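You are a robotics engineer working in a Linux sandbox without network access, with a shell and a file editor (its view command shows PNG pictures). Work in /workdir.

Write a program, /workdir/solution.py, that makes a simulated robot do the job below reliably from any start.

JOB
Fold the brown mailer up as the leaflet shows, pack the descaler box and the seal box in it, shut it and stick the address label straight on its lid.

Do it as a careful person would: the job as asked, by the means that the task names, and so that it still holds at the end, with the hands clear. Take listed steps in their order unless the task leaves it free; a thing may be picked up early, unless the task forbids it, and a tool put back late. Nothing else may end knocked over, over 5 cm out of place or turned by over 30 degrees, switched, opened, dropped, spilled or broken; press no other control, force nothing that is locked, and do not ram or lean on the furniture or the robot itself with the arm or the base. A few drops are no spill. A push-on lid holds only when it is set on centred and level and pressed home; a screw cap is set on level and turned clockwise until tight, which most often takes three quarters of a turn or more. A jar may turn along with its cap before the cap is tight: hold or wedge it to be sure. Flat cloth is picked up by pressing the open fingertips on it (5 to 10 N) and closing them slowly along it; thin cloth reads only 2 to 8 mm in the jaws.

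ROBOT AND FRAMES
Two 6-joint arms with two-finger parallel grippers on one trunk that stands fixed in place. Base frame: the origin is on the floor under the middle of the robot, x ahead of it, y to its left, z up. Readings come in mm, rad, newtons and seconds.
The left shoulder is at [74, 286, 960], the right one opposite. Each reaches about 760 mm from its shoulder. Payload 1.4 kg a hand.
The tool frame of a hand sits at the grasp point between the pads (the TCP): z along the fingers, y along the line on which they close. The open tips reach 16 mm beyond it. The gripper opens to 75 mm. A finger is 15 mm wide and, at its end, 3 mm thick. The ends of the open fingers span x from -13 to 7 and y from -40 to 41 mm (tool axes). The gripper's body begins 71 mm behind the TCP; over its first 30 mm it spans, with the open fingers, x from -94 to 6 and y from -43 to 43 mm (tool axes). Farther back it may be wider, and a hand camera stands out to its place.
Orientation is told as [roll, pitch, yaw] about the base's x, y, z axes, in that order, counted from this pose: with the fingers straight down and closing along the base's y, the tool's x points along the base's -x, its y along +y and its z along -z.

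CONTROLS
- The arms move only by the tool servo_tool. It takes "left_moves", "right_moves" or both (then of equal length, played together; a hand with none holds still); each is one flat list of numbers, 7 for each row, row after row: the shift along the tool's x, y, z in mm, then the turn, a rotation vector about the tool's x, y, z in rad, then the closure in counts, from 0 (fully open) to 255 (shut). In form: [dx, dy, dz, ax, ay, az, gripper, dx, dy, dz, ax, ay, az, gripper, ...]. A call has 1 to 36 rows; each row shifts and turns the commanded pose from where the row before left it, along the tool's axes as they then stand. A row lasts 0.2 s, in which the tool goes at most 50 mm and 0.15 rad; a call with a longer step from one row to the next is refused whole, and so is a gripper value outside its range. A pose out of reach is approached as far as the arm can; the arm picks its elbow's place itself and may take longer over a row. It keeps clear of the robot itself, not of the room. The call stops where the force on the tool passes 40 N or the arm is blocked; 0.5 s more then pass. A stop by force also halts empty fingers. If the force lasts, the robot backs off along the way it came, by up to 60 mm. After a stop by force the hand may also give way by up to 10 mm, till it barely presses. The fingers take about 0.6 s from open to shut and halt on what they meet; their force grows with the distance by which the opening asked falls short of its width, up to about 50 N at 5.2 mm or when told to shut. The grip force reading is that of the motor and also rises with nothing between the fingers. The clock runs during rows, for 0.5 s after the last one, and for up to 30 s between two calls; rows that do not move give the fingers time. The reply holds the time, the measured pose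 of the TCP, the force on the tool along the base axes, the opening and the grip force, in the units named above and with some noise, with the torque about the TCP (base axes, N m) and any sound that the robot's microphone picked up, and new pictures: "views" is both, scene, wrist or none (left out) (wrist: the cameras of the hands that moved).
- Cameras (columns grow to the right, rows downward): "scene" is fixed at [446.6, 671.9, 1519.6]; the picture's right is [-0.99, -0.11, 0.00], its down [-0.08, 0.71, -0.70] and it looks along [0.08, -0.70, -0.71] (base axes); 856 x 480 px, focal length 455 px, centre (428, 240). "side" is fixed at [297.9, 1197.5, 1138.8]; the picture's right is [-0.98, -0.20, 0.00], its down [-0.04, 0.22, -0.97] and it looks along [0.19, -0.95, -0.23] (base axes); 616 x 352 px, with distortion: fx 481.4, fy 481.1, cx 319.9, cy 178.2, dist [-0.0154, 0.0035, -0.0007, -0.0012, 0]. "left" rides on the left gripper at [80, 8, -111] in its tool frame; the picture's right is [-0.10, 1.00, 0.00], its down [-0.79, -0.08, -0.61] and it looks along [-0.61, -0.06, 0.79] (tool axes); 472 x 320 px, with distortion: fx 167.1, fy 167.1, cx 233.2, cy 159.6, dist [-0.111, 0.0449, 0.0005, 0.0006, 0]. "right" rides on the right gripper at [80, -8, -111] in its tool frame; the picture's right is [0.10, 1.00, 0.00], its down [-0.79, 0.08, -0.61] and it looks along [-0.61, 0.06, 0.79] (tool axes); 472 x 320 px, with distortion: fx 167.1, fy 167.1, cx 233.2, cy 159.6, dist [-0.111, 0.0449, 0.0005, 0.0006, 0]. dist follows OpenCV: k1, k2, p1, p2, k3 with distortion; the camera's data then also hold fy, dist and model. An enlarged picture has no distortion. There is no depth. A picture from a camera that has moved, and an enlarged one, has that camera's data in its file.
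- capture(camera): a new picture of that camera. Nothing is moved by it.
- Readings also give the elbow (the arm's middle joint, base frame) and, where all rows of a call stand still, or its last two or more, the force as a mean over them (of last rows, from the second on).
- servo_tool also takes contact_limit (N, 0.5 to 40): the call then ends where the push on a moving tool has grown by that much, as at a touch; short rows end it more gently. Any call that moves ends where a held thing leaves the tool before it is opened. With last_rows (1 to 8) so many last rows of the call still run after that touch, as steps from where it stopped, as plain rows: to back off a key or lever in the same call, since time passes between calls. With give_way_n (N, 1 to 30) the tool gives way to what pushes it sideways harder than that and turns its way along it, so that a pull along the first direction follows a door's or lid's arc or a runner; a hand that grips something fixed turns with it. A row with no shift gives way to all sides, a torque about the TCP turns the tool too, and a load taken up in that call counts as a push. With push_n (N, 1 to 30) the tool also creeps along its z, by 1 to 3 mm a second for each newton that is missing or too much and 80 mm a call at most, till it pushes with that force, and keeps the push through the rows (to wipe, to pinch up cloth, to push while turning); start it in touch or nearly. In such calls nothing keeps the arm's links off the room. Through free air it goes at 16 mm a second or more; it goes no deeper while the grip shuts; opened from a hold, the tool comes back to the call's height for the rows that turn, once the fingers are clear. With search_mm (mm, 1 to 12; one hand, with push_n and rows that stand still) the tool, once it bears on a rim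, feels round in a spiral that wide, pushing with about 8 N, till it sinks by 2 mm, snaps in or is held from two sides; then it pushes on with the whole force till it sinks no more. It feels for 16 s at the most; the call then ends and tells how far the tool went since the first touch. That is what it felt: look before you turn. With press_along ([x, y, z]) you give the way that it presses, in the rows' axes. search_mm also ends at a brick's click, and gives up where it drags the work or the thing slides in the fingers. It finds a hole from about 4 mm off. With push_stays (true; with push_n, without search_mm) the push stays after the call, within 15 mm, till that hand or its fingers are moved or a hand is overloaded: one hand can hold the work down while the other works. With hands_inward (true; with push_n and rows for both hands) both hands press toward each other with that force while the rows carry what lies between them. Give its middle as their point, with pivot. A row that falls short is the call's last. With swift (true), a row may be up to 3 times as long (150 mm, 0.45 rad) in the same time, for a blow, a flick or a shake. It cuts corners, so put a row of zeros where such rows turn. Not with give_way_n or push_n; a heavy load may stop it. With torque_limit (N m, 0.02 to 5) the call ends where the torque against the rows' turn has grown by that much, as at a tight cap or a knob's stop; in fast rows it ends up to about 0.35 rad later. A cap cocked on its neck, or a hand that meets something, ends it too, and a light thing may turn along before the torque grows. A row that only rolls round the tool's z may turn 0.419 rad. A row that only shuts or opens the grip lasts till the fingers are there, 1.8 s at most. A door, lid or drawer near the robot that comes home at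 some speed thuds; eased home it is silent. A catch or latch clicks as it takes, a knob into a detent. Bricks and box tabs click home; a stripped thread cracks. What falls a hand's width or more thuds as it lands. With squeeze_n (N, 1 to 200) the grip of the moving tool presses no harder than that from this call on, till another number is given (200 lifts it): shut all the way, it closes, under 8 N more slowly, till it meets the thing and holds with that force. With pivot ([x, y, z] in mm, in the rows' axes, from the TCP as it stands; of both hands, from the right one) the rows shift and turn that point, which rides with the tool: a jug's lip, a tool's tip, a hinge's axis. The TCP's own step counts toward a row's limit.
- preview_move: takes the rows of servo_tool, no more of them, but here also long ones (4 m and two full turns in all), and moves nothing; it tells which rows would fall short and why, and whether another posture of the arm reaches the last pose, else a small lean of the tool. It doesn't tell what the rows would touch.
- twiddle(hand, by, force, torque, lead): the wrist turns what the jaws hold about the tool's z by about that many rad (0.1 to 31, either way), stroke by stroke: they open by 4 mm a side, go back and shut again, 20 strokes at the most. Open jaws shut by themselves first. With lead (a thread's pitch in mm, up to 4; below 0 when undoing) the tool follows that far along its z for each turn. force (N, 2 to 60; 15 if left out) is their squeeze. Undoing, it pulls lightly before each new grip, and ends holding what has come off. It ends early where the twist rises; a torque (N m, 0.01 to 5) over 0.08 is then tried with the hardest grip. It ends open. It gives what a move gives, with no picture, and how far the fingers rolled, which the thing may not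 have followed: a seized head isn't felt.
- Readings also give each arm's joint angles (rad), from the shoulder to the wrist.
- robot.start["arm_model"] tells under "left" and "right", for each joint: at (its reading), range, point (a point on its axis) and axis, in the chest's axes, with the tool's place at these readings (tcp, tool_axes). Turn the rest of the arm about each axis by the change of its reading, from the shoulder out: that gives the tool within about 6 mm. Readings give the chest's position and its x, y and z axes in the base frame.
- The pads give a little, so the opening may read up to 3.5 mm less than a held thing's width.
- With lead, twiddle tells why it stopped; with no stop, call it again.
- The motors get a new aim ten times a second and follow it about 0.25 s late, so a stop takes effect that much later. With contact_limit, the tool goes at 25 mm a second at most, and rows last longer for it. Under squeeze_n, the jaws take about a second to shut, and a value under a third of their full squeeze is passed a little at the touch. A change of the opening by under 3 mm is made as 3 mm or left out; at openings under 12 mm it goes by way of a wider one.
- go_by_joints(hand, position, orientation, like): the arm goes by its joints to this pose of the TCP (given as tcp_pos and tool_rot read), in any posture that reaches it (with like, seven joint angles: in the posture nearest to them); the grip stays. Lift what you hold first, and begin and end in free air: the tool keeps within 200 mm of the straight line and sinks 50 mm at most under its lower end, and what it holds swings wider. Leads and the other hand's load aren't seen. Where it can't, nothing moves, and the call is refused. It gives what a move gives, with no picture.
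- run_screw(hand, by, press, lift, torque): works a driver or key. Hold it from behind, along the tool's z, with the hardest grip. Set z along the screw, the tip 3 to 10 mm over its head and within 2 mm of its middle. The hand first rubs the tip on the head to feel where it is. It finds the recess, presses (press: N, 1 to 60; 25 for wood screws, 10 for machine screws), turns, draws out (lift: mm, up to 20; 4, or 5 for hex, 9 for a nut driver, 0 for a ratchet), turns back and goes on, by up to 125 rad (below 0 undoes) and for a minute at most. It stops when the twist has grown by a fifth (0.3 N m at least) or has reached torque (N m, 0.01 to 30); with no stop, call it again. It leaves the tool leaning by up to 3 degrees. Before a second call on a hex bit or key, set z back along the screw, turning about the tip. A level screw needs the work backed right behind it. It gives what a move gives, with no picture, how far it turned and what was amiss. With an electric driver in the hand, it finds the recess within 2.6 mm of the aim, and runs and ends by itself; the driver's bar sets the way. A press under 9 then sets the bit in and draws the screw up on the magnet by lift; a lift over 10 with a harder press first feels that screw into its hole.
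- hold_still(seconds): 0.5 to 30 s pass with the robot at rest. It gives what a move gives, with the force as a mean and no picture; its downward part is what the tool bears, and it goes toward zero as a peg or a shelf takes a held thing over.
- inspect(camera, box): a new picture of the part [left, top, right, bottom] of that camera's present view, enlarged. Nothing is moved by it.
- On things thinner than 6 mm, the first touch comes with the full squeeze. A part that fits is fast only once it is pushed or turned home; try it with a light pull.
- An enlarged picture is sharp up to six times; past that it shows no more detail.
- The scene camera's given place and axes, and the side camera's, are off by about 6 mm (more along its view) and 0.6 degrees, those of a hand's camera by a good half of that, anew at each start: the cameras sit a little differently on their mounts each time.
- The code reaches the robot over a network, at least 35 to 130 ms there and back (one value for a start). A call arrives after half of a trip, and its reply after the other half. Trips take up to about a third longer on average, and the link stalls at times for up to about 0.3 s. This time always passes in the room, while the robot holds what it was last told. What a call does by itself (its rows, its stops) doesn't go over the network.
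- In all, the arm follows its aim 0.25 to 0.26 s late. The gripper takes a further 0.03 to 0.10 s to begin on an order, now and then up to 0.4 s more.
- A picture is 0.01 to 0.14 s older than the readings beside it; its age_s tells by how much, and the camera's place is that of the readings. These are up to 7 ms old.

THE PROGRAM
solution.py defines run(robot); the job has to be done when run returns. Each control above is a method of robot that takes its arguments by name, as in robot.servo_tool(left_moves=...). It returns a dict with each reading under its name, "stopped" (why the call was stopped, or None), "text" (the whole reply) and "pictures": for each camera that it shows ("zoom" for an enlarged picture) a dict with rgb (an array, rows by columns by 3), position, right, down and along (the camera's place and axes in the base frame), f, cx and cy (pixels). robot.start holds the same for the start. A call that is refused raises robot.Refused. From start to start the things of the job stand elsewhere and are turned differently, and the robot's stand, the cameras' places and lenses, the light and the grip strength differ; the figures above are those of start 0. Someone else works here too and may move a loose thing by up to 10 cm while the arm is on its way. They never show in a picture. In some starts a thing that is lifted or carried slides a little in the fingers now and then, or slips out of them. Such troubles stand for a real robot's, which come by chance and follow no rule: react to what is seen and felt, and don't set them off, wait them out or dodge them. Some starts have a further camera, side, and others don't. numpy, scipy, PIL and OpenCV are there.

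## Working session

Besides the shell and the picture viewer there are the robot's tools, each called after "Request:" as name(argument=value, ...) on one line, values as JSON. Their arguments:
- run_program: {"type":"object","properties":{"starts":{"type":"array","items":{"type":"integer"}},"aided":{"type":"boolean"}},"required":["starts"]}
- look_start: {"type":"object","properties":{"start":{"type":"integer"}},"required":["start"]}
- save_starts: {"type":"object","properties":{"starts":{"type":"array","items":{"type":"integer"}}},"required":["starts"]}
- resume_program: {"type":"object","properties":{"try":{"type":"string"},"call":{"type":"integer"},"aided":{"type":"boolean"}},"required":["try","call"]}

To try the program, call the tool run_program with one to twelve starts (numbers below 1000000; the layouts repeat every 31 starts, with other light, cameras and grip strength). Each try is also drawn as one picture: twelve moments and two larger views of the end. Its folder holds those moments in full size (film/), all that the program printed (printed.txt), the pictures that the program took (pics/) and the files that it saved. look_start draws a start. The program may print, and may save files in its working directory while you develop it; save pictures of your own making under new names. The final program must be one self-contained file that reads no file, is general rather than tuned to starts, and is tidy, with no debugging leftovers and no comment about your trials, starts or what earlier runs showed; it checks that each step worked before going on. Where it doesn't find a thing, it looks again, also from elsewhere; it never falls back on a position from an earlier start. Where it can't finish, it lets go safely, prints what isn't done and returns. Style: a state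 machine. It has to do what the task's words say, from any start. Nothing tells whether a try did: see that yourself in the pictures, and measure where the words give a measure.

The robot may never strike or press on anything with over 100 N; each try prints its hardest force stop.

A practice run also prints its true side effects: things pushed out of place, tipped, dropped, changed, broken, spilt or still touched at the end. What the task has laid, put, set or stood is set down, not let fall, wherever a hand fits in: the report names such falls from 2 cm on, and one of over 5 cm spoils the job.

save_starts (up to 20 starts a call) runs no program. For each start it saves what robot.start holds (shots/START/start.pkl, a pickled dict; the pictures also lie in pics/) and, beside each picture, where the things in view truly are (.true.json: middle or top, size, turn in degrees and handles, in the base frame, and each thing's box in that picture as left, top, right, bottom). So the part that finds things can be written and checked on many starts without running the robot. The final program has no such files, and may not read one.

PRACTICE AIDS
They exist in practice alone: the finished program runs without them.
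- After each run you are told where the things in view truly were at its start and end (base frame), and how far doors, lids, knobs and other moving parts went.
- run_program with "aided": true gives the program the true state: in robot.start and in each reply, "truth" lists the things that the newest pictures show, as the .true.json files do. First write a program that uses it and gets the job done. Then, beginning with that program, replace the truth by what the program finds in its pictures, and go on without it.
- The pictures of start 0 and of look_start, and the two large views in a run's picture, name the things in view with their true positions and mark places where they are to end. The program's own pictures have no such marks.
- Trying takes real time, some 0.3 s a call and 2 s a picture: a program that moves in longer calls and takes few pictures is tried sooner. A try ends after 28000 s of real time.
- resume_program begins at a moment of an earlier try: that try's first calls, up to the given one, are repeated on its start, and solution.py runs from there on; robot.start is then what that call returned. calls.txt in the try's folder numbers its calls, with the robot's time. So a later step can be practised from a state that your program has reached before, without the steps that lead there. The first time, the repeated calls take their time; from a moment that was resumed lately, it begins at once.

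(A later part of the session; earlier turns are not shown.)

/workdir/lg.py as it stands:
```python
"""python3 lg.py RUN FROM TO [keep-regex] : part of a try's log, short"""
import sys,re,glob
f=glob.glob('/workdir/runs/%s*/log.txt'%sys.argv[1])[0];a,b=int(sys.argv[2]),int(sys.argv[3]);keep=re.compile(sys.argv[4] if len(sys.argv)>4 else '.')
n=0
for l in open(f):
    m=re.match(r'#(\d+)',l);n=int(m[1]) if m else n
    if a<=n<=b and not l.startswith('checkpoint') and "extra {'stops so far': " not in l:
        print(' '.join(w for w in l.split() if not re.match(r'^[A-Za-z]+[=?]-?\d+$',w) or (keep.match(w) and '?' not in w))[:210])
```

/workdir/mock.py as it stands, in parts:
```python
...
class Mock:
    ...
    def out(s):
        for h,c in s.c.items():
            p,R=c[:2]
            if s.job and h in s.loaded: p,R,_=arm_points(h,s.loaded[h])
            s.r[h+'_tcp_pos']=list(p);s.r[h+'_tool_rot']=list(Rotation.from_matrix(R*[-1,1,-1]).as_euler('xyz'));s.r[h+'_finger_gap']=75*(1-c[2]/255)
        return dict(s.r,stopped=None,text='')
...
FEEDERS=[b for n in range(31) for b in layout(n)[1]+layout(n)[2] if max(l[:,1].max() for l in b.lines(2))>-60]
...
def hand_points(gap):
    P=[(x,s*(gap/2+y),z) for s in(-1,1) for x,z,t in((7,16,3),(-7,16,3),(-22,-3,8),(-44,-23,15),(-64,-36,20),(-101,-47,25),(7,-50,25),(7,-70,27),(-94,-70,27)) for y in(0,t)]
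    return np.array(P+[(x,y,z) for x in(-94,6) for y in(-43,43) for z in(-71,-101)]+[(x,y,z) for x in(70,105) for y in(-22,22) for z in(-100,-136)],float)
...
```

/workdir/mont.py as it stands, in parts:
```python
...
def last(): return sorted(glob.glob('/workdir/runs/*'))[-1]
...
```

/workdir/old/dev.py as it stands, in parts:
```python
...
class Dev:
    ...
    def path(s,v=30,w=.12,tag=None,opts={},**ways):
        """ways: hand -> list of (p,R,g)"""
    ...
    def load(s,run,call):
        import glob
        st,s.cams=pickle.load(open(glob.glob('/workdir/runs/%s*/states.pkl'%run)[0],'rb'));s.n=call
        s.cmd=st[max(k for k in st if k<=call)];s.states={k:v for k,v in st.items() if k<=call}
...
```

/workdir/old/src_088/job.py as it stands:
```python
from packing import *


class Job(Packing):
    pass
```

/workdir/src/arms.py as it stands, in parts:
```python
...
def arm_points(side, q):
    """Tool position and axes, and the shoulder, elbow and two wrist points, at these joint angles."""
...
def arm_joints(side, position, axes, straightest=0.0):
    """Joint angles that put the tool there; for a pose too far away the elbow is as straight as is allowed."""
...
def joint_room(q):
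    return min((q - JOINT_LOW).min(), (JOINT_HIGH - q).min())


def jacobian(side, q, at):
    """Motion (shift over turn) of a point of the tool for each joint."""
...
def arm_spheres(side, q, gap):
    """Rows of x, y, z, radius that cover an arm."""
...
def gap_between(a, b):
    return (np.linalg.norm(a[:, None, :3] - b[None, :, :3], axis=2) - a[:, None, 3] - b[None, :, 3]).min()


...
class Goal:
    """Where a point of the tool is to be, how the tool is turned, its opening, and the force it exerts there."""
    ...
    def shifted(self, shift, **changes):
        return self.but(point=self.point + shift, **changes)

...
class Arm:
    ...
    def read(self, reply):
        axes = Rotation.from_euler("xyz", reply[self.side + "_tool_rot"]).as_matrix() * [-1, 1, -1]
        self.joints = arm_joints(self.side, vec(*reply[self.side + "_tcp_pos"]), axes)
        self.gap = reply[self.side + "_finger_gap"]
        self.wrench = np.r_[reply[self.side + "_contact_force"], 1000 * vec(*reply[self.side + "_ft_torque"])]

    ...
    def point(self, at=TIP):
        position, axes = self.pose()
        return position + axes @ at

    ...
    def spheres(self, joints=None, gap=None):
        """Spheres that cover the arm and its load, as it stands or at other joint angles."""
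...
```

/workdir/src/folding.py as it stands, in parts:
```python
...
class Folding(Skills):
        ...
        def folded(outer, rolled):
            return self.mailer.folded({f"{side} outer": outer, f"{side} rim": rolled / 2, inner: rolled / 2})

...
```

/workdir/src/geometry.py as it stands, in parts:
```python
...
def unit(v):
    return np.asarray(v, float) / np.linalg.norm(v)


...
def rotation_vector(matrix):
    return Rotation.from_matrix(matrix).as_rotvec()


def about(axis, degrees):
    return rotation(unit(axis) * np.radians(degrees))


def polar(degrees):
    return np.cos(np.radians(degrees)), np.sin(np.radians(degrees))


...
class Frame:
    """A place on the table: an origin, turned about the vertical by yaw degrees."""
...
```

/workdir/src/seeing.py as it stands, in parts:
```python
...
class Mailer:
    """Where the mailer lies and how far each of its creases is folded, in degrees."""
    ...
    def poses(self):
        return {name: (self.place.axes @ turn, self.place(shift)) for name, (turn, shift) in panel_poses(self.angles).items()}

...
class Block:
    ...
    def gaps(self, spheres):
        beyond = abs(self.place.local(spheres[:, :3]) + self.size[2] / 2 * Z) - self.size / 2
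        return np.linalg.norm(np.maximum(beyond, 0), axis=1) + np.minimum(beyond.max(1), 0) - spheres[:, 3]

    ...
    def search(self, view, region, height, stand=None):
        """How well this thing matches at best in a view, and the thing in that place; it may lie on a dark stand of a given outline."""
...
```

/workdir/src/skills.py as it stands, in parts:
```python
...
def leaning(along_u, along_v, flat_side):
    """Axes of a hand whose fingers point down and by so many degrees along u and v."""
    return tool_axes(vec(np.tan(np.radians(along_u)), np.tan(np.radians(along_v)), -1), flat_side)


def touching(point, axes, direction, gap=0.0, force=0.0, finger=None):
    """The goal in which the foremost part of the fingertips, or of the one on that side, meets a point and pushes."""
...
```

```bash
cd /workdir && python3 - <<'E'
import sys; sys.path.insert(0,'/workdir/src')
from dev import *
np.set_printoptions(precision=2)
rows=[]
for f in sorted(glob.glob('/workdir/runs/0[6-9]*/wrench.pkl')):
    w=pickle.load(open(f,'rb'));last={}
    for n,h,aim,j,wr in w:
        p0,r0,_=arm_points(h,j);p1,r1,_=arm_points(h,aim);o=p1-p0
        moved=h in last and np.abs(last[h]-aim).max()>1e-6;last[h]=aim
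        if moved and np.linalg.norm(o)>50: rows.append((np.linalg.norm(o),np.linalg.norm(wr[:3]),abs(aim-j).max(),o[2],f[14:24],n,h,np.linalg.norm(rotation_vector(r0.T@r1))))
print(len(rows))
for lo in range(50,140,10):
    r=[x for x in rows if lo<=x[0]<lo+10]
    if r: print(lo,len(r),'force min %.1f med %.1f'%(min(x[1] for x in r),np.median([x[1] for x in r])),'lag max %.3f'%max(x[2] for x in r),'up',sum(x[3]>0 for x in r),'rot max %.2f'%max(x[7] for x in r))
print(sorted([(round(x[0]),round(x[1],1),x[4],x[5]) for x in rows if x[3]>0])[-12:])
E
grep -l "blocked" runs/*/log.txt runs/*/printed.txt | wc -l; grep -h -B1 -A2 "blocked" runs/0[3-8][0-8]*/log.txt runs/0[3-8][0-8]*/printed.txt 2>/dev/null | cut -c1-130 | head -60
```

```text
199
50 79 force min 1.0 med 23.6 lag max 0.232 up 8 rot max 0.19
60 19 force min 0.7 med 21.2 lag max 0.207 up 0 rot max 0.25
70 13 force min 6.6 med 8.4 lag max 0.122 up 0 rot max 0.23
80 29 force min 4.2 med 6.7 lag max 0.166 up 0 rot max 0.32
90 23 force min 4.6 med 16.7 lag max 0.198 up 0 rot max 0.36
100 14 force min 6.9 med 12.2 lag max 0.220 up 0 rot max 0.43
110 4 force min 12.1 med 18.5 lag max 0.147 up 0 rot max 0.29
120 9 force min 14.1 med 23.0 lag max 0.251 up 0 rot max 0.48
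130 8 force min 18.0 med 23.3 lag max 0.291 up 0 rot max 0.55
[(52, np.float64(5.9), '089_start2', 200), (52, np.float64(6.8), '089_start0', 227), (52, np.float64(7.1), '089_start1', 209), (52, np.float64(7.3), '089_start3', 197), (53, np.float64(7.5), '089_start6', 226), (54, np.float64(5.0), '089_start2', 202), (55, np.float64(8.2), '089_start0', 230), (60, np.float64(5.7), '089_start2', 201)]
14
#182 lift 45 |r e-4,-1,-11 F0,1,5 | 409,296,742 y8 B=86 F=32 lbe=-25 LID=-7 rbe=-25 TF?1
   #183 extra {'stops so far': 1, 'stopped in row 2 (right hand)': 'the arm was blocked (hand on something outside); the commanded
TROUBLE a move was cut short: stopped in row 2 (right hand): the arm was blocked (hand on something outside); the commanded pose i
#183 trouble |l e-2,4,4 F0,0,-22 |r e0,0,0 F0,0,0 | 407,298,744 y6 t3 B=85 F=22 lbe=-25 LID=-7 rbe=-25 TF?1
--
#207 push 140 |r e-3,1,2 F0,4,-6 | 394,294,741 y2 B=86 F=135 lbe=-27 lfe=-2 LID=-8 rbe=-27 rfe=-2
   #208 extra {'stops so far': 1, 'stopped in row 5 (right hand)': 'the arm was blocked (hand on something outside); the commanded
TROUBLE a move was cut short: stopped in row 5 (right hand): the arm was blocked (hand on something outside); the commanded pose i
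#208 trouble |l e-5,4,4 F0,-0,-21 |r e0,0,0 F0,0,0 | 398,336,742 y-2 B=85 F=83 lbe?-27 LID=-8 rbe=-27
--
#165 lid back |l e5,-12,6 F-1,-7,-14 |r e2,-45,-84 F1,12,5 | 399,263,741 y3 B=41 lw=-13 LID=141 rw=-13 TF=-49
   #166 extra {'stops so far': 1, 'stopped in row 3 (right hand)': 'the arm was blocked (hand on something outside); the commanded
TROUBLE a move was cut short: stopped in row 3 (right hand): the arm was blocked (hand on something outside); the commanded pose i
#166 trouble |l e7,-8,24 F-0,-13,-20 |r e0,0,0 F0,0,0 | 400,264,741 y2 B=36 lw=-9 LID=138 rw=-9 TF=-32
--
#201 push 65 |r e-9,-13,-16 F2,5,4 | 398,297,741 y7 B=90 F=41 lbe=-37 lfe=1 LID=-4 rbe=-37
   #202 extra {'stops so far': 1, 'stopped in row 2 (right hand)': 'the arm was blocked; the commanded pose is now the measured on
TROUBLE a move was cut short: stopped in row 2 (right hand): the arm was blocked; the commanded pose is now the measured one ['Fil
#202 trouble |l e0,15,4 F0,-1,-21 |r e0,0,0 F0,0,0 g2.7 | 399,311,742 y2 B=88 F=39 lbe=-37 lfe=1 LID=-4 rbe=-37
--
TROUBLE a move was cut short: stopped in row 2 (right hand): the arm was blocked (hand on something outside); the commanded pose i
reached B
--
TROUBLE a move was cut short: stopped in row 5 (right hand): the arm was blocked (hand on something outside); the commanded pose i
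reached B
--
   #13 extra {'stops so far': 1, 'stopped in row 3 (right hand)': 'the arm was blocked; the commanded pose is now the measured one
   #14 extra {'stops so far': 1}
out45 F5 o123 r18 dq[ 0.01  0.09  0.06  0.17 -0.04 -0.04] read [ 0. -3. 14.] 
 out45 F6 o134 r20 dq[ 0.01  0.1   0.06  0.18 -0.04 -0.04] : stopped in row 3 (right hand): the arm was blocked; the co
   #15 extra {'stops so far': 1}
   #16 extra {'stops so far': 1}
--
   #22 extra {'stops so far': 1}
   #23 extra {'stops so far': 2, 'stopped in row 3 (right hand)': 'the arm was blocked; the commanded pose is now the measured one
   #24 extra {'stops so far': 2}
None 
 out45fast F4 o107 r16 dq[-0.01  0.08  0.04  0.16 -0.04 -0.04] : stopped in row 3 (right hand): the arm was blocked; the co
   #25 extra {'stops so far': 2}
   #26 extra {'stops so far': 2}
--
   #44 extra {'stops so far': 2}
   #45 extra {'stops so far': 3, 'stopped in row 3 (right hand)': 'the arm was blocked (hand on something outside); the commanded 
   #46 extra {'stops so far': 3}
in36 F24 o146 r21 dq[-0.01  0.17  0.08  0.1   0.14  0.01] read [-2.  0. 27.] 
 in36 F25 o155 r23 dq[-0.01  0.18  0.09  0.11  0.15  0.01] : stopped in row 3 (right hand): the arm was blocked (hand o
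   #47 extra {'stops so far': 3}
TROUBLE the left hand cannot reach [420. 438. 822.] ['9, in run', '126, in pin', '97, in swing', '254, in move']
```

```bash
cd /workdir && for s in 0 1 2 6; do grep -A1 "seen" runs/089_start$s/log.txt | grep -v "^--\|checkpoint" | python3 -c "
import sys,re
L=sys.stdin.read().split('\n')
for a,b in zip(L,L[1:]):
    if 'seen' in a and 'back=' in a:
        g=lambda p,t:(re.search(r'(?<![a-z])'+p+r'=(-?\d+)',t) or [0,'-'])[1]
        print(b.split()[0],re.search(r'q[\d.]+',a)[0],'B',g('back',a),g('B',b),'L',g('lid',a),g('LID',b),'RO',g('ro',a),g('RO',b),'LO',g('lo',a),g('LO',b),end=' | ')
print()
"; done; cat src/seeing.py | sed -n 1,150p
```

```text
#203 q0.77 B 102 98 L -12 -6 RO - - LO - - | #225 q0.59 B 96 95 L -13 -5 RO - - LO - - | #260 q0.65 B 93 - L -4 - RO - - LO - - | #277 q0.70 B 90 - L 1 - RO - - LO - - | #311 q0.45 B 90 - L 1 - RO - - LO - - | 
#186 q0.89 B 93 92 L -4 -2 RO - - LO - - | #206 q0.74 B 86 90 L - - RO - - LO - - | #241 q0.82 B 88 88 L - - RO - - LO - - | #256 q0.78 B 87 87 L - - RO - - LO - - | #287 q0.39 B 87 79 L - - RO - - LO - - | #314 q0.73 B 77 79 L - - RO 44 42 LO - - | 
#178 q0.85 B 106 100 L -14 -3 RO - - LO - - | #198 q0.58 B 91 95 L - -1 RO - - LO - - | #232 q0.65 B 94 94 L -2 -1 RO - - LO - - | #253 q0.75 B 96 94 L -2 - RO - - LO - - | #286 q0.46 B 96 84 L -2 - RO - - LO - - | #315 q0.61 B 84 83 L -2 - RO 44 42 LO - - | #367 q0.40 B 90 88 L -3 -2 RO 90 89 LO - - | #387 q0.91 B 90 88 L -4 - RO 90 90 LO - - | #435 q0.83 B 89 88 L -4 - RO 90 89 LO 43 - | #479 q0.93 B 90 - L -3 - RO 90 89 LO 90 89 | #503 q0.91 B 90 - L -3 - RO 90 - LO 90 - | #564 q0.91 B 90 90 L -3 -3 RO 90 89 LO 90 - | #601 q0.87 B 90 90 L -4 - RO 90 90 LO 90 - | #650 q0.80 B 90 89 L -4 -5 RO 90 - LO 90 89 | #690 q0.84 B 90 89 L -7 -7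 RO 90 - LO 90 89 | #716 q0.77 B 90 89 L -9 3 RO 90 - LO 90 - | TROUBLE q0.82 B 90 - L 20 - RO 90 - LO 90 - | 
#204 q0.86 B 100 99 L -4 -3 RO - - LO - - | #223 q0.56 B 91 95 L - -1 RO - - LO - - | #259 q0.80 B 92 93 L 2 -1 RO - - LO - - | #276 q0.81 B 92 93 L 2 - RO - - LO - - | #307 q0.47 B 92 83 L 2 - RO - - LO - - | #329 q0.70 B 82 83 L 2 - RO 42 42 LO - - | 
from cameras import *

# ---------------------------------------------------------------- seeing the folded mailer


def panel_edges(step=4.0):
    """For each panel, points round the edge of both its faces, and the way along the edge at each."""
    edges = {}
    for name, (*_, corners) in PANELS.items():
        points, ways = [], []
        for a, b in zip(corners, corners[1:] + corners[:1]):
            a, b = vec(*a, 0), vec(*b, 0)
            count = max(1, int(np.linalg.norm(b - a) / step))
            points += [a + (b - a) * (i + 0.5) / count for i in range(count)]
            ways += [unit(b - a)] * count
        edges[name] = np.vstack([points, points + CARD * Z]), np.vstack([ways, ways])
    return edges


def panel_rings():
    """Each panel's outline, with enough points on it to bend in a wide lens."""
    return {name: np.array([vec(*a, CARD / 2) + vec(*np.subtract(b, a), 0) * t
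                            for a, b in zip(corners, corners[1:] + corners[:1]) for t in (0, 0.25, 0.5, 0.75)])
            for name, (*_, corners) in PANELS.items()}


def panel_grids(step=14.0):
    """Points spread over each panel."""
    grid = np.mgrid[-240:240:step, -130:310:step].reshape(2, -1).T
    return {name: np.vstack([RINGS[name]] + [vec(*p, CARD / 2) for p in grid if cv2.pointPolygonTest(np.float32(corners), p, False) > 0])
            for name, (*_, corners) in PANELS.items()}


EDGES, RINGS = panel_edges(), panel_rings()
GRIDS = panel_grids()


class Mailer:
    """Where the mailer lies and how far each of its creases is folded, in degrees."""

    def __init__(self, place, angles=()):
        self.place, self.angles = place, {**dict.fromkeys(PANELS, 0.0), **dict(angles)}

    def changed(self, change, names):
        return Mailer(self.place.moved(*change[:3]), {**self.angles, **{n: self.angles[n] + d for n, d in zip(names, change[3:])}})

    def folded(self, angles, place=None):
        return Mailer(place or self.place, {**self.angles, **angles})

    def gripping(self, panel, spot, skew, gap=0.0, flat_side=None):
        """The goal with a spot of a panel between the pads. The fingers point toward its crease and along skew;
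        unless told otherwise, their flat side faces away from skew."""
        turn, shift = self.poses()[panel]
        axes = tool_axes(skew - PANELS[panel][2], -skew if flat_side is None else flat_side)
        return Goal(turn @ vec(*spot, CARD / 2) + shift, turn @ axes, gap, np.zeros(3))

    def poses(self):
        return {name: (self.place.axes @ turn, self.place(shift)) for name, (turn, shift) in panel_poses(self.angles).items()}

    def point(self, panel, u, v, w=CARD / 2):
        turn, shift = self.poses()[panel]
        return turn @ vec(u, v, w) + shift

    def edges(self):
        poses = self.poses()
        return (np.vstack([EDGES[name][0] @ turn.T + shift for name, (turn, shift) in poses.items()]),
                np.vstack([EDGES[name][1] @ turn.T for name, (turn, _) in poses.items()]))

    def spheres(self):
        points = np.vstack([GRIDS[name] @ turn.T + shift for name, (turn, shift) in self.poses().items()])
        return np.c_[points, np.full(len(points), 3.0)]

    def faces(self, finely=False):
        return [(RINGS[name] + w * Z) @ turn.T + shift for name, (turn, shift) in self.poses().items()
                for w in ((-CARD / 2, CARD / 2) if finely else (0,))]

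    def looks(self, view):
        """How much each pixel looks like this thing, the image in which its edges show, and the pixels that tell nothing."""
        return view.camera.card(), view.camera.warmth(), view.hidden | view.camera.dark(2)


class Block:
    """A carton or the label: its size, its colour, and where the middle of its top lies."""

    def __init__(self, name, size, colour=None, place=None):
        self.name, self.size, self.colour, self.place = name, vec(*size), colour, place
        self.outline = np.array([(1, 1), (-1, 1), (-1, -1), (1, -1)]) * self.size[:2] / 2

    def at(self, place):
        return Block(self.name, self.size, self.colour, place)

    def changed(self, change, names):
        return self.at(self.place.moved(*change[:3]).raised(change[3:].sum()))

    def lines(self, count):
        top, share = np.c_[self.outline, np.zeros(4)], np.linspace(0, 1, count, endpoint=False)[:, None]
        bottom = top - self.size[2] * Z
        ends = [*zip(top, np.roll(top, -1, 0)), *zip(bottom, np.roll(bottom, -1, 0)), *zip(top, bottom)]
        return [self.place(a + (b - a) * share) for a, b in ends[:12 if self.size[2] else 4]]

    def edges(self):
        lines = [line[2:-1:1 if k < 8 else 3] for k, line in enumerate(self.lines(20))]
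        return np.vstack(lines), np.vstack([np.tile(unit(line[1] - line[0]), (len(line), 1)) for line in lines])

    def faces(self, finely=False):
        top = np.vstack(self.lines(4)[:4])
        return [top - depth * self.place.axes[:, 2] for depth in np.linspace(0, self.size[2], 1 + int(self.size[2] / 2))]

    def gaps(self, spheres):
        beyond = abs(self.place.local(spheres[:, :3]) + self.size[2] / 2 * Z) - self.size / 2
        return np.linalg.norm(np.maximum(beyond, 0), axis=1) + np.minimum(beyond.max(1), 0) - spheres[:, 3]

    def looks(self, view):
        tint = self.colour(view.camera)
        return np.clip(tint, 0, 1), tint, view.hidden

    def search(self, view, region, height, stand=None):
        """How well this thing matches at best in a view, and the thing in that place; it may lie on a dark stand of a given outline."""
        likeness, _, hidden = self.looks(view)
        against = 1 - likeness if stand is None else view.camera.black()
        score, place = match_shape(view.camera, np.float32((likeness - against) / 2 * (hidden == 0)), [self.outline],
                                   12 if stand is None else stand, height, region, 3.0, range(-180, 0 if stand is None else 180, 6))
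        return score, self.at(place)


def silhouette(thing, camera, scale, finely=False):
    mask = np.zeros([int(n * scale) for n in camera.image.shape[:2]], np.uint8)
    for face in thing.faces(finely):
        cv2.fillPoly(mask, [np.int32(np.clip((camera.project(face) + 0.5) * scale - 0.5, -4000, 4000) * 16)], 1, shift=4)
    return mask


class View:
    """A camera in its true place, and which of its pixels the robot hides."""

    def __init__(self, camera, hidden):
        self.camera, self.hidden = camera, np.uint8(hidden)


def cover_best(sights, thing, doubts, drift):
    """Moves a thing and what is doubtful of its shape, step by smaller step, till its silhouette covers its colour best."""
    names, ballots = list(doubts), []
    spread = vec(drift, drift, drift / 2.5, *doubts.values())
    change = np.zeros(len(spread))
    for camera, likeness, _, hidden in sights:
        scale = (200 if isinstance(thing, Mailer) else 470) / camera.image.shape[1]
        size = [int(n * scale) for n in camera.image.shape[1::-1]]
        ballots.append((camera, scale, cv2.resize((likeness - 0.5) * (hidden == 0), size, interpolation=cv2.INTER_AREA)))

    def merit(x):
```

```bash
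cd /workdir && sed -n 150,245p src/seeing.py; cat mock.py
```

```text
    def merit(x):
        moved = thing.changed(x, names)
        return sum((votes * silhouette(moved, camera, scale)).sum() for camera, scale, votes in ballots) - 2 * ((x / spread) ** 2).sum()

    best = merit(change)
    for size in (1, 0.5, 0.25, 0.25, 0.12):
        for k in range(len(spread)):
            for trial in [change + np.eye(len(spread))[k] * spread[k] * size * t for t in (-2, -1, -0.5, 0.5, 1, 2)]:
                score = merit(trial)
                if score > best:
                    best, change = score, trial
    return change, spread


def fit_thing(views, thing, doubts, drift=8.0):
    """The thing as the views show it, the share of its outline found, and how sure each doubtful measure now is."""
    names, sights = list(doubts), [(view.camera, *thing.looks(view)) for view in views]
    change, spread = cover_best(sights, thing, doubts, drift)
    for reach in (6, 4, 3, 2):
        guess, found, expected = thing.changed(change, names), [], 0
        points, ways = guess.edges()
        for camera, likeness, image, hidden in sights:
            cover = silhouette(guess, camera, 2.0, True)
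            pixels, normals = camera.normals(points, ways)
            normals *= np.where(sample(cover, 2 * (pixels + 3 * normals) + 0.5) > 0, -1, 1)[:, None]
            covered = [sample(cover, 2 * (pixels + k * normals) + 0.5) > 0 for k in (-3, 0.9, 2, 4)]
            seen = covered[0] & ~np.any(covered[1:], 0) & camera.shows(pixels) & (sample(hidden, pixels) == 0)
            if seen.sum() > 10:
                edges, fall = find_edges(image, pixels[seen], normals[seen], reach)
                clear = (fall > 0.2 * np.percentile(fall, 75)) & (sample(likeness, edges - 3 * normals[seen]) > 0.2)
                found.append((camera, np.flatnonzero(seen)[clear], edges[clear], normals[seen][clear]))
                expected += seen.sum()
        if not found:
            return thing, 0.0, doubts

        def misfit(x):
            points = thing.changed(x, names).edges()[0]
            return np.concatenate([((camera.project(points[used]) - edges) * normals).sum(1)
                                   for camera, used, edges, normals in found] + [x / spread])

        fit = least_squares(misfit, change, loss="cauchy", f_scale=max(0.7, reach / 4), x_scale=spread, ftol=1e-4)
        change = fit.x
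    sure = 2 * np.sqrt(np.diag(np.linalg.pinv(fit.jac.T @ fit.jac)))[3:]
    return thing.changed(change, names), (abs(fit.fun[:-len(spread)]) < 1.5).sum() / expected, dict(zip(names, sure))


class Eyes:
    """Takes pictures and puts their cameras in their true places."""

    def __init__(self, hands):
        self.hands, self.robot = hands, hands.robot
        self.scene = Camera(self.robot.start["pictures"]["scene"])
        self.scene_error = np.zeros(6), self.scene.position

    def picture(self, name):
        return Camera(self.robot.capture(camera=name)["pictures"][name])

    def share_hidden(self, spheres):
        """How much of the table the spheres hide from the scene camera."""
        rays = np.mgrid[220:700:30, -400:500:30, TABLE:TABLE + 1].reshape(3, -1).T - self.scene.position
        rays /= np.linalg.norm(rays, axis=1, keepdims=True)
        centres = spheres[:, :3] - self.scene.position
        return ((centres**2).sum(1) - (rays @ centres.T) ** 2 < (spheres[:, 3] + 15) ** 2).any(1).mean()

    def robot_mask(self, camera, sides):
        mask = np.zeros(camera.image.shape[:2], np.uint8)
        for arm in (self.hands[side] for side in sides):
            for sphere in arm_spheres(arm.side, arm.joints + arm.errors[:6], arm.gap):
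                centre = sphere[:3] + arm.errors[6:9]
                depth = (centre - camera.position) @ camera.axes[:, 2]
                if depth > 1.5 * sphere[3]:
                    radius = (sphere[3] + 5) / depth * camera.focal[0] + 2
                    cv2.circle(mask, [int(v) for v in camera.project(centre)], int(radius), 1, -1)
        return mask

    def hand_view(self, side):
        arm, camera = self.hands[side], self.picture(side)
        true = true_camera(arm, camera, joints_of_picture(arm, camera), arm.errors)
        hidden = hand_mask(in_hand(camera, side, arm.errors[11:]), arm.gap) | self.robot_mask(true, set(SIGN) - {side})
        return View(true, hidden)

    def scene_view(self, centre=None, half=300.0):
        if centre is None:
            camera = self.picture("scene")
        else:
            given = self.scene.moved(*self.scene_error)
            pixels = given.project(centre + half * np.array([X, -X, Y, -Y, 0.8 * Z]))
            size = vec(*self.scene.image.shape[1::-1])
            box = np.r_[np.clip(pixels.min(0), 0, size - 40), np.clip(pixels.max(0), 40, size)]
            camera = Camera(self.robot.inspect(camera="scene", box=[int(v) for v in box])["pictures"]["zoom"])
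        camera = camera.moved(*self.scene_error)
        return View(camera, self.robot_mask(camera, SIGN))
"""dry run: python3 mock.py START ; ideal arms, drawn pictures; reports clearances"""
import sys,glob,json,pickle,runpy,os; sys.path.insert(0,'/workdir/src')
import dev
from dev import *
class Mock:
    dry=True
    class Refused(Exception): pass
    def __init__(s,n):
        s.start=pickle.load(open(f'/workdir/shots/{n}/start.pkl','rb'));s.r=dict(s.start);s.k=0
        s.c={h:[*arm_points(h,Arm(h,s.r).joints)[:2],0] for h in SIGN};s.job=None
    def set(s,arms):
        s.c={h:[*arm_points(h,a.aim)[:2],255*(1-a.goal.gap/75)] for h,a in arms.items()}
    def out(s):
        for h,c in s.c.items():
            p,R=c[:2]
            if s.job and h in s.loaded: p,R,_=arm_points(h,s.loaded[h])
            s.r[h+'_tcp_pos']=list(p);s.r[h+'_tool_rot']=list(Rotation.from_matrix(R*[-1,1,-1]).as_euler('xyz'));s.r[h+'_finger_gap']=75*(1-c[2]/255)
        return dict(s.r,stopped=None,text='')
    loaded={}
    def __getattr__(s,n): return lambda **k:s.out()
def play(self,steps,options):
    """ideal motion, with checks"""
    w={};job=JOB[0];job.spy.n+=1;self.heard='click, click'
    for goals in (dict(zip(steps,row)) for row in zip(*steps.values())):
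        for h,g in goals.items():
            a=self[h];a.goal=g;a.trim=np.zeros(6);a.aim=a.aim_for(g);a.joints=a.joints_for(g);a.gap=max(g.gap,49 if len(a.load) and a.holding else 2.3)
            for q in(a.aim,a.joints):
                if joint_room(q)<.1: w[h+' reach']=min(w.get(h+' reach',(9,)),(round(joint_room(q),2),str(np.degrees(q).round())))
            if min(a.aim[4],np.pi-a.aim[4])<.2: w[h+' singular']=1
        def low(k,v,lim):
            if v<lim: w[k]=min(w.get(k,99),round(v))
        sp={h:arm_spheres(h,self[h].aim,self[h].gap) for h in SIGN};low('arms(aim)',gap_between(*sp.values()),5)
        for h in steps: low(h+' trunk',gap_to_trunk(sp[h]),0)
        sp={h:arm_spheres(h,self[h].joints,self[h].gap) for h in SIGN};low('arms',gap_between(*sp.values()),20)
        for h in steps:
            g=goals[h];P=hand_points(g.gap)@g.axes.T+g.position;low(h+' table',min(P[:,2].min(),(sp[h][:29,2]-sp[h][:29,3]).min())-TABLE,-.5)
            if getattr(job,'reached','') not in('surveying*','packing_descaler','packing_seals','labelling') and sp[h][:,1].min()<110 and not any(x.name=='find' for x in traceback.extract_stack()):
                ne=np.vstack([sp[h],job.mailer.spheres()]) if job.mailer and getattr(job,'reached','') not in('fetching','calibrating') else sp[h];ne=ne[(ne[:,1]<110)&(ne[:,2]<900)]
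                if len(ne): low(h+' feeder',min(b.gaps(ne).min() for b in FEEDERS),12)
            if job.mailer:
                for name,(T,sh) in job.mailer.poses().items():
                    if name in getattr(job,'touching',()) or not any(abs(job.mailer.angles[k])>5 for k in chain(name)): continue
                    L=(sp[h][:,:3]-sh)@T;poly=np.float32(PANELS[name][3]);near=abs(L[:,2]-1.5)<sp[h][:,3]+1
                    for l,r in zip(L[near],sp[h][near,3]):
                        if r>11: low(h+' '+name,np.hypot(max(0,-cv2.pointPolygonTest(poly,(l[0],l[1]),True)),l[2]-1.5)-r-1.5,0)
    if w:
        f=[x for x in traceback.extract_stack() if x.filename.endswith(('job.py','solution.py','skills.py','folding.py','packing.py'))][-1];key=(f.name,f.lineno,tuple(w))
        if key not in SAID or os.environ.get('ALL'): print('MOCK',getattr(job,'reached','')[:14],f.name,f.lineno,str(w).replace('np.float64',''),file=sys.stderr)
        SAID.add(key)
SAID=set()
def layout(n):
    t=json.load(open(f'/workdir/shots/{n}/pics/000_scene.true.json'));t={x['name']:x for x in (t['things'] if isinstance(t,dict) else t)}
    x=t['address label'];yaw=x['yaw'];yaw+=180*(about(Z,yaw)[:,1]@(vec(*x['centre'])-vec(*t['seal box']['centre']))<0)
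    p=Frame(*x['centre'][:2],yaw,827)
    return LABEL.at(p),[Block("feeder",(120,118,75),place=p.within(0,38)),Block("board",(160,340,12),place=p.within(0,-68,-75))],[b.at(Frame(*t[b.name]['centre'][:2],t[b.name]['yaw'],752+b.size[2])) for b in(DESCALER,SEALS)]
FEEDERS=[b for n in range(31) for b in layout(n)[1]+layout(n)[2] if max(l[:,1].max() for l in b.lines(2))>-60]
def chain(n): return [] if n is None else [n]+chain(PANELS[n][0])
def hand_points(gap):
    P=[(x,s*(gap/2+y),z) for s in(-1,1) for x,z,t in((7,16,3),(-7,16,3),(-22,-3,8),(-44,-23,15),(-64,-36,20),(-101,-47,25),(7,-50,25),(7,-70,27),(-94,-70,27)) for y in(0,t)]
    return np.array(P+[(x,y,z) for x in(-94,6) for y in(-43,43) for z in(-71,-101)]+[(x,y,z) for x in(70,105) for y in(-22,22) for z in(-100,-136)],float)
JOB=[]
if __name__=='__main__':
    Hands.play=play;Hands.settle=lambda *a,**k:None;Arm.correct=lambda *a,**k:None;Hands.wait=lambda *a,**k:None
    init=Dev.__init__
    def init2(s,r): init(s,r);JOB.append(s)
    Dev.__init__=init2;n=int(sys.argv[1]) if len(sys.argv)>1 else 0
    def fb(s):
        s.park('left','right');x,y,a=json.load(open('/workdir/truepose.json'))[n];s.mailer=s.mailer or Mailer(Frame(x,y,np.degrees(a)))
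    def find(s,thing,height,stand=None):
        s.mind_board=False;t=json.load(open(f'/workdir/shots/{n}/pics/000_scene.true.json'));t={x['name']:x for x in (t['things'] if isinstance(t,dict) else t)}
        x=t[thing.name];yaw=x['yaw']
        if thing is LABEL:
            d=vec(*x['centre'])-vec(*t['seal box']['centre']);yaw+=180*(about(Z,yaw)[:,1]@d<0)
        s.lookout('right',vec(*x['centre']),250)
        return MOVED.get(thing.name) or thing.at(Frame(*x['centre'][:2],yaw,height)),None
    def find_label(s):
        label=find(s,LABEL,FEEDER_TOP)[0];s.fixtures=[Block("feeder",(120,118,75),place=label.place.within(0,38)),Block("board",(160,340,12),place=label.place.within(0,-68,BOARD_TOP-FEEDER_TOP))];return label
    MOVED={};Dev.find=find;Dev.find_label=find_label;Eyes.hand_view=lambda *a:None
    import packing;packing.fit_thing=lambda views,thing,*a:(thing,1,{})
    shove=Dev.shove
    def shove2(s,c,b): MOVED[c.name]=shove(s,c,b)
    Dev.shove=shove2
    close=Dev.close_on
    Dev.close_on=lambda s,side,goal,least=1.2,squeeze=40:close(s,side,goal,-9,squeeze)
    Dev.find_blank=fb
    def cal(s):
        for h in SIGN:
            G=s.calibration_goals(h,11)
            for g in G: s.swing(h,g)
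            s.park(h)
        s.misses=0
    Dev.calibrate=cal;Dev.crush=lambda *a,**k:None
    os.makedirs('/tmp/mock',exist_ok=True);os.chdir('/tmp/mock')
    if not os.environ.get('V'): sys.stdout=open('out.txt','w')
    try: runpy.run_path('/workdir/solution.py')['run'](Mock(n))
    finally:
        sys.stdout.flush();print('mock done',[l for l in open('out.txt') if 'TROUBLE' in l],file=sys.stderr)
```

```bash
cd /workdir && python3 lg.py 089_start2 698 730 'LID|TF|rw|lw' | cut -c1-160; cat > /tmp/s/bs.py <<'E'
import sys; sys.path.insert(0,'/workdir/src')
from dev import *
np.set_printoptions(precision=2)
for px,py,yaw in ((380,204,-82),(370,190,-82),(365,180,-82),(365,180,-75)):
  place=Frame(px,py,yaw);m=Mailer(place,{**{k:90 for k in PANELS if k!='floor'},'lid':30,'flap':55});ms=m.spheres()
  for u,lu,lv,f in ((50,-40,-7,280),(65,-40,-7,280),(65,-48,-7,280),(65,-48,0,280),(65,-55,-7,280),(65,-48,0,300),(65,-48,5,0)):
    ax=place.axes@leaning(lu,lv,vec(*polar(f),0));g=touching(place(u,74.5,0),ax,-Z,0,10);o=[]
    for h in (g,g.shifted(90*unit(Z-ax[:,2])),g.shifted(-90*ax[:,2])):
        q=arm_joints('right',h.position,h.axes,0.29);miss=np.linalg.norm(arm_points('right',q)[0]-h.position)
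        o.append('miss%3.0f e%.2f room%.2f gap%3.0f'%(miss,q[2],joint_room(q),gap_between(arm_spheres('right',q,0),ms)))
    q=arm_joints('right',g.position,g.axes,0.29)
    print((px,py,yaw),u,lu,lv,f,' | '.join(o),(SERVO_GIVE*(g.force@jacobian('right',q,g.at)[:3]))[[1,3,4]])
E
python3 /tmp/s/bs.py
```

```text
#698 MARK shutting | 383,156,742 y-90 lw=92 LID=-8 rw=91 TF=55
#705 set down |l e1,2,3 F1,1,-1 o4 g2.4 | 377,201,741 y-83 lw=92
seen q0.77 ~0 ~1 [380. 204.] -82.2 lw=91 rw=91
#716 lean 3 |l e-3,-0,-1 F-0,-2,-1 o19 | 377,200,741 y-83 lw=92 LID=3 rw=91 TF=55
#717 lean 21 |l e-4,-0,-1 F-0,-1,-1 o15 | 377,200,741 y-83 lw=92 LID=19 rw=91 TF=55
#718 lean 38 |l e-3,1,2 F0,1,-3 o11 | 375,200,741 y-83 lw=92 LID=34 rw=91 TF=55
#719 lean 56 |l e-3,3,5 F1,3,-4 o10 | 374,200,742 y-83 lw=92 LID=50 rw=91 TF=55
seen q0.82 ~0 ~1 [372.2 201.4] -82.4 lw=91 rw=91
TROUBLE the right hand cannot reach [461. 132. 824.] ['7, in run', '144, in shutting', '478, in tuck_lid', '126, in pin', '97, in swing', '253, in move', '276, 
#722 trouble |l e-1,-2,0 F0,0,0 o2 |r e-1,5,-0 F0,-0,0 o4 | 369,197,741 y-83
(380, 204, -82) 50 -40 -7 280 miss 48 e0.53 room0.04 gap-12 | miss 45 e0.53 room0.04 gap  4 | miss 37 e0.53 room0.04 gap 17 [ 0.07  0.02 -0.12]
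(380, 204, -82) 65 -40 -7 280 miss 41 e0.53 room0.04 gap-11 | miss 40 e0.53 room0.04 gap 15 | miss 33 e0.53 room0.04 gap 28 [ 0.07  0.02 -0.12]
(380, 204, -82) 65 -48 -7 280 miss 26 e0.53 room0.04 gap -7 | miss 20 e0.53 room0.04 gap 14 | miss 14 e0.53 room0.04 gap 30 [ 0.07  0.03 -0.13]
(380, 204, -82) 65 -48 0 280 miss  7 e0.53 room0.04 gap -2 | miss  0 e0.60 room0.11 gap 17 | miss  0 e0.78 room0.29 gap 28 [ 0.07  0.05 -0.12]
(380, 204, -82) 65 -55 -7 280 miss 13 e0.53 room0.04 gap -6 | miss  4 e0.53 room0.04 gap 16 | miss  0 e0.55 room0.06 gap 37 [ 0.07  0.04 -0.14]
(380, 204, -82) 65 -48 0 300 miss  9 e0.53 room0.04 gap -5 | miss  0 e0.53 room0.04 gap 19 | miss  0 e0.75 room0.26 gap 27 [ 0.07  0.05 -0.11]
(380, 204, -82) 65 -48 5 0 miss  0 e1.08 room0.59 gap-13 | miss  0 e1.18 room0.69 gap 16 | miss  0 e1.32 room0.83 gap 23 [ 0.07  0.11 -0.06]
(370, 190, -82) 50 -40 -7 280 miss 32 e0.53 room0.04 gap-15 | miss 29 e0.53 room0.04 gap -0 | miss 22 e0.53 room0.04 gap 10 [ 0.07  0.02 -0.12]
(370, 190, -82) 65 -40 -7 280 miss 26 e0.53 room0.04 gap-11 | miss 24 e0.53 room0.04 gap 11 | miss 18 e0.53 room0.04 gap 23 [ 0.07  0.02 -0.12]
(370, 190, -82) 65 -48 -7 280 miss 10 e0.53 room0.04 gap -4 | miss  6 e0.53 room0.04 gap 16 | miss  0 e0.54 room0.05 gap 30 [ 0.07  0.03 -0.13]
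(370, 190, -82) 65 -48 0 280 miss  0 e0.71 room0.22 gap  4 | miss  0 e0.85 room0.36 gap 17 | miss  0 e0.96 room0.47 gap 28 [ 0.07  0.05 -0.12]
(370, 190, -82) 65 -55 -7 280 miss  0 e0.59 room0.10 gap  4 | miss  0 e0.74 room0.25 gap 18 | miss  0 e0.80 room0.31 gap 37 [ 0.07  0.04 -0.14]
(370, 190, -82) 65 -48 0 300 miss  0 e0.68 room0.19 gap  2 | miss  0 e0.81 room0.32 gap 19 | miss  0 e0.94 room0.45 gap 27 [ 0.07  0.05 -0.12]
(370, 190, -82) 65 -48 5 0 miss  0 e1.23 room0.74 gap-13 | miss  0 e1.31 room0.82 gap 16 | miss  0 e1.43 room0.84 gap 23 [ 0.07  0.11 -0.07]
(365, 180, -82) 50 -40 -7 280 miss 22 e0.53 room0.04 gap-13 | miss 20 e0.53 room0.04 gap  5 | miss 13 e0.53 room0.04 gap  9 [ 0.07  0.02 -0.12]
(365, 180, -82) 65 -40 -7 280 miss 16 e0.53 room0.04 gap -9 | miss 15 e0.53 room0.04 gap 13 | miss  9 e0.53 room0.04 gap 22 [ 0.07  0.02 -0.12]
(365, 180, -82) 65 -48 -7 280 miss  1 e0.53 room0.04 gap  3 | miss  0 e0.60 room0.11 gap 18 | miss  0 e0.70 room0.21 gap 30 [ 0.07  0.03 -0.13]
(365, 180, -82) 65 -48 0 280 miss  0 e0.85 room0.36 gap  4 | miss  0 e0.95 room0.46 gap 17 | miss  0 e1.05 room0.56 gap 28 [ 0.07  0.05 -0.12]
(365, 180, -82) 65 -55 -7 280 miss  0 e0.75 room0.26 gap  4 | miss  0 e0.85 room0.36 gap 18 | miss  0 e0.90 room0.41 gap 37 [ 0.07  0.04 -0.14]
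(365, 180, -82) 65 -48 0 300 miss  0 e0.82 room0.33 gap  2 | miss  0 e0.92 room0.43 gap 19 | miss  0 e1.03 room0.54 gap 27 [ 0.07  0.05 -0.12]
(365, 180, -82) 65 -48 5 0 miss  0 e1.31 room0.82 gap-13 | miss  0 e1.38 room0.86 gap 16 | miss  0 e1.49 room0.83 gap 23 [ 0.07  0.11 -0.07]
(365, 180, -75) 50 -40 -7 280 miss 53 e0.53 room0.04 gap-14 | miss 54 e0.53 room0.04 gap  4 | miss 50 e0.53 room0.04 gap 15 [ 0.06  0.   -0.12]
(365, 180, -75) 65 -40 -7 280 miss 48 e0.53 room0.04 gap -9 | miss 51 e0.53 room0.04 gap 13 | miss 48 e0.53 room0.04 gap 28 [ 0.06 -0.   -0.12]
(365, 180, -75) 65 -48 -7 280 miss 37 e0.53 room0.04 gap -8 | miss 37 e0.53 room0.04 gap 15 | miss 35 e0.53 room0.04 gap 33 [ 0.06  0.   -0.14]
(365, 180, -75) 65 -48 0 280 miss 16 e0.53 room0.04 gap -9 | miss 12 e0.53 room0.04 gap 13 | miss  7 e0.53 room0.04 gap 27 [ 0.07  0.02 -0.13]
(365, 180, -75) 65 -55 -7 280 miss 27 e0.53 room0.04 gap -9 | miss 26 e0.53 room0.04 gap 15 | miss 26 e0.53 room0.04 gap 37 [ 0.07  0.01 -0.15]
(365, 180, -75) 65 -48 0 300 miss 17 e0.53 room0.04 gap-11 | miss 14 e0.53 room0.04 gap 14 | miss  7 e0.53 room0.04 gap 26 [ 0.07  0.03 -0.12]
(365, 180, -75) 65 -48 5 0 miss  0 e1.08 room0.59 gap-13 | miss  0 e1.12 room0.63 gap 16 | miss  0 e1.23 room0.74 gap 23 [ 0.07  0.09 -0.08]
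```

```bash
cd /workdir && cat > /tmp/s/bs.py <<'E'
import sys; sys.path.insert(0,'/workdir/src')
from mock import *
np.set_printoptions(precision=2)
def left_arms(m,across):
    place=m.place;out=[]
    for lid,flap,lean,slack in ((30,55,8,75),(42,78,0,20),(48,106,10,5),(58,118,26,2),(66,116,33,2),(72,100,10,75),(90,90,10,75)):
        state, axes = m.folded({"lid": lid, "flap": flap}), place.axes @ about(U, lean) @ leaning(18, 0, -U)
        backward = np.sign(axes[:, 1] @ place.axes[:, 1])
        spot, inward = state.point("flap", across, FLAP_HINGE + 45, 0), state.poses()["lid"][0][:, 2]
        if lid>70: spot=state.point('lid',across,FLAP_HINGE-42-75,0)*0+state.point('lid',across,FLAP_HINGE-42,0)-75*backward*axes[:,1]
        gap = 75 if lid>70 else min(OPEN, slack + backward * (state.point("lid", 0, FLAP_HINGE, 0) - spot) @ inward / (axes[:, 1] @ inward))
        g=Goal(spot, axes, gap, TIP + vec(7, -backward * gap / 2, 0));out.append(arm_spheres('left',arm_joints('left',g.position,g.axes),gap))
    return np.vstack(out)
for px,py,yaw in ((374,201,-82),(374,185,-85)):
  place=Frame(px,py,yaw);m=Mailer(place,{**{k:90 for k in PANELS if k!='floor'},'lid':28,'flap':55});ms=m.spheres();ms=ms[ms[:,1]<py+10];L=left_arms(m,30);res=[]
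  for u in (60,72):
   for lu in (-40,-48,-55,-62):
    for lv in (-20,-12,-5,3,10):
     for f in (270,300,330,0,30,60,90):
      ax=place.axes@leaning(lu,lv,vec(*polar(f),0));g=touching(place(u,74.5,0),ax,-Z,0,8);e=9;gap=99;arms=99;feed=99;tab=99
      for h in (g,g.shifted(-70*ax[:,2])):
        q=arm_joints('right',h.position,h.axes,0.29);e=min(e,q[2] if joint_room(q)>0.1 else 0)
      if e<0.8: continue
      q=arm_joints('right',g.position,g.axes,0.29);sp=arm_spheres('right',q,0)
      P=hand_points(0)@g.axes.T+g.position;tab=P[2:,2][(hand_points(0)[2:,2]<10)].min()-TABLE
      gap=gap_between(sp,ms);arms=gap_between(sp,L);feed=min(b.gaps(sp).min() for b in FEEDERS)
      res.append((min(gap+8,arms-20,feed-10,tab,(e-.7)*40),u,lu,lv,f,'e%.2f gap%.0f arms%.0f feed%.0f tab%.0f'%(e,gap,arms,feed,tab),(SERVO_GIVE*(g.force@jacobian('right',q,g.at)[:3]))[[1,3,4]]))
  print(px,py,yaw)
  for r in sorted(res,key=lambda r:-r[0])[:7]: print('  %.0f'%r[0],*r[1:])
E
PYTHONPATH=. python3 /tmp/s/bs.py
```

```text
Traceback (most recent call last):
  File "/tmp/s/bs.py", line 2, in <module>
    from mock import *
  File "/workdir/mock.py", line 3, in <module>
    import dev
  File "/workdir/src/dev.py", line 3, in <module>
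    from job import *
  File "/workdir/src/job.py", line 1, in <module>
    from packing import *
  File "/workdir/src/packing.py", line 1, in <module>
    from folding import *
  File "/workdir/src/folding.py", line 1, in <module>
    from skills import *
  File "/workdir/src/skills.py", line 1, in <module>
    from seeing import *
  File "/workdir/src/seeing.py", line 1, in <module>
    from cameras import *
  File "/workdir/src/cameras.py", line 1, in <module>
    from arms import *
  File "/workdir/src/arms.py", line 1, in <module>
    from geometry import *
  File "/workdir/src/geometry.py", line 3, in <module>
    import cv2
ModuleNotFoundError: No module named 'cv2'
```

```bash
cd /workdir && PYTHONPATH=.:$PYTHONPATH python3 /tmp/s/bs.py
```

```text
374 201 -82
  4 72 -40 10 270 e0.89 gap-2 arms51 feed14 tab13 [ 0.06  0.06 -0.08]
  2 60 -40 10 270 e0.83 gap-6 arms45 feed24 tab13 [ 0.06  0.06 -0.08]
  -6 60 -48 10 270 e0.96 gap-4 arms60 feed4 tab10 [ 0.06  0.07 -0.09]
  -8 60 -48 10 300 e0.92 gap-8 arms62 feed2 tab19 [ 0.06  0.07 -0.08]
  -11 60 -48 -12 30 e0.92 gap-14 arms18 feed-1 tab5 [ 0.06  0.07 -0.07]
  -12 72 -40 10 300 e0.84 gap-7 arms47 feed-2 tab22 [ 0.06  0.06 -0.07]
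  -12 60 -55 3 300 e0.80 gap3 arms86 feed-2 tab15 [ 0.06  0.06 -0.09]
374 185 -85
  2 60 -40 10 270 e1.06 gap-6 arms45 feed12 tab13 [ 0.06  0.06 -0.08]
  -3 60 -40 3 270 e0.85 gap-2 arms42 feed7 tab12 [ 0.06  0.05 -0.09]
  -8 72 -40 10 270 e1.12 gap-2 arms51 feed2 tab13 [ 0.05  0.06 -0.08]
  -10 72 -40 3 270 e0.92 gap0 arms49 feed0 tab12 [ 0.05  0.05 -0.09]
  -18 60 -48 10 270 e1.17 gap-4 arms60 feed-8 tab10 [ 0.05  0.07 -0.09]
  -20 60 -40 10 300 e1.01 gap-8 arms38 feed-10 tab22 [ 0.06  0.06 -0.07]
  -22 60 -48 3 270 e1.01 gap-0 arms60 feed-12 tab9 [ 0.05  0.06 -0.09]
```

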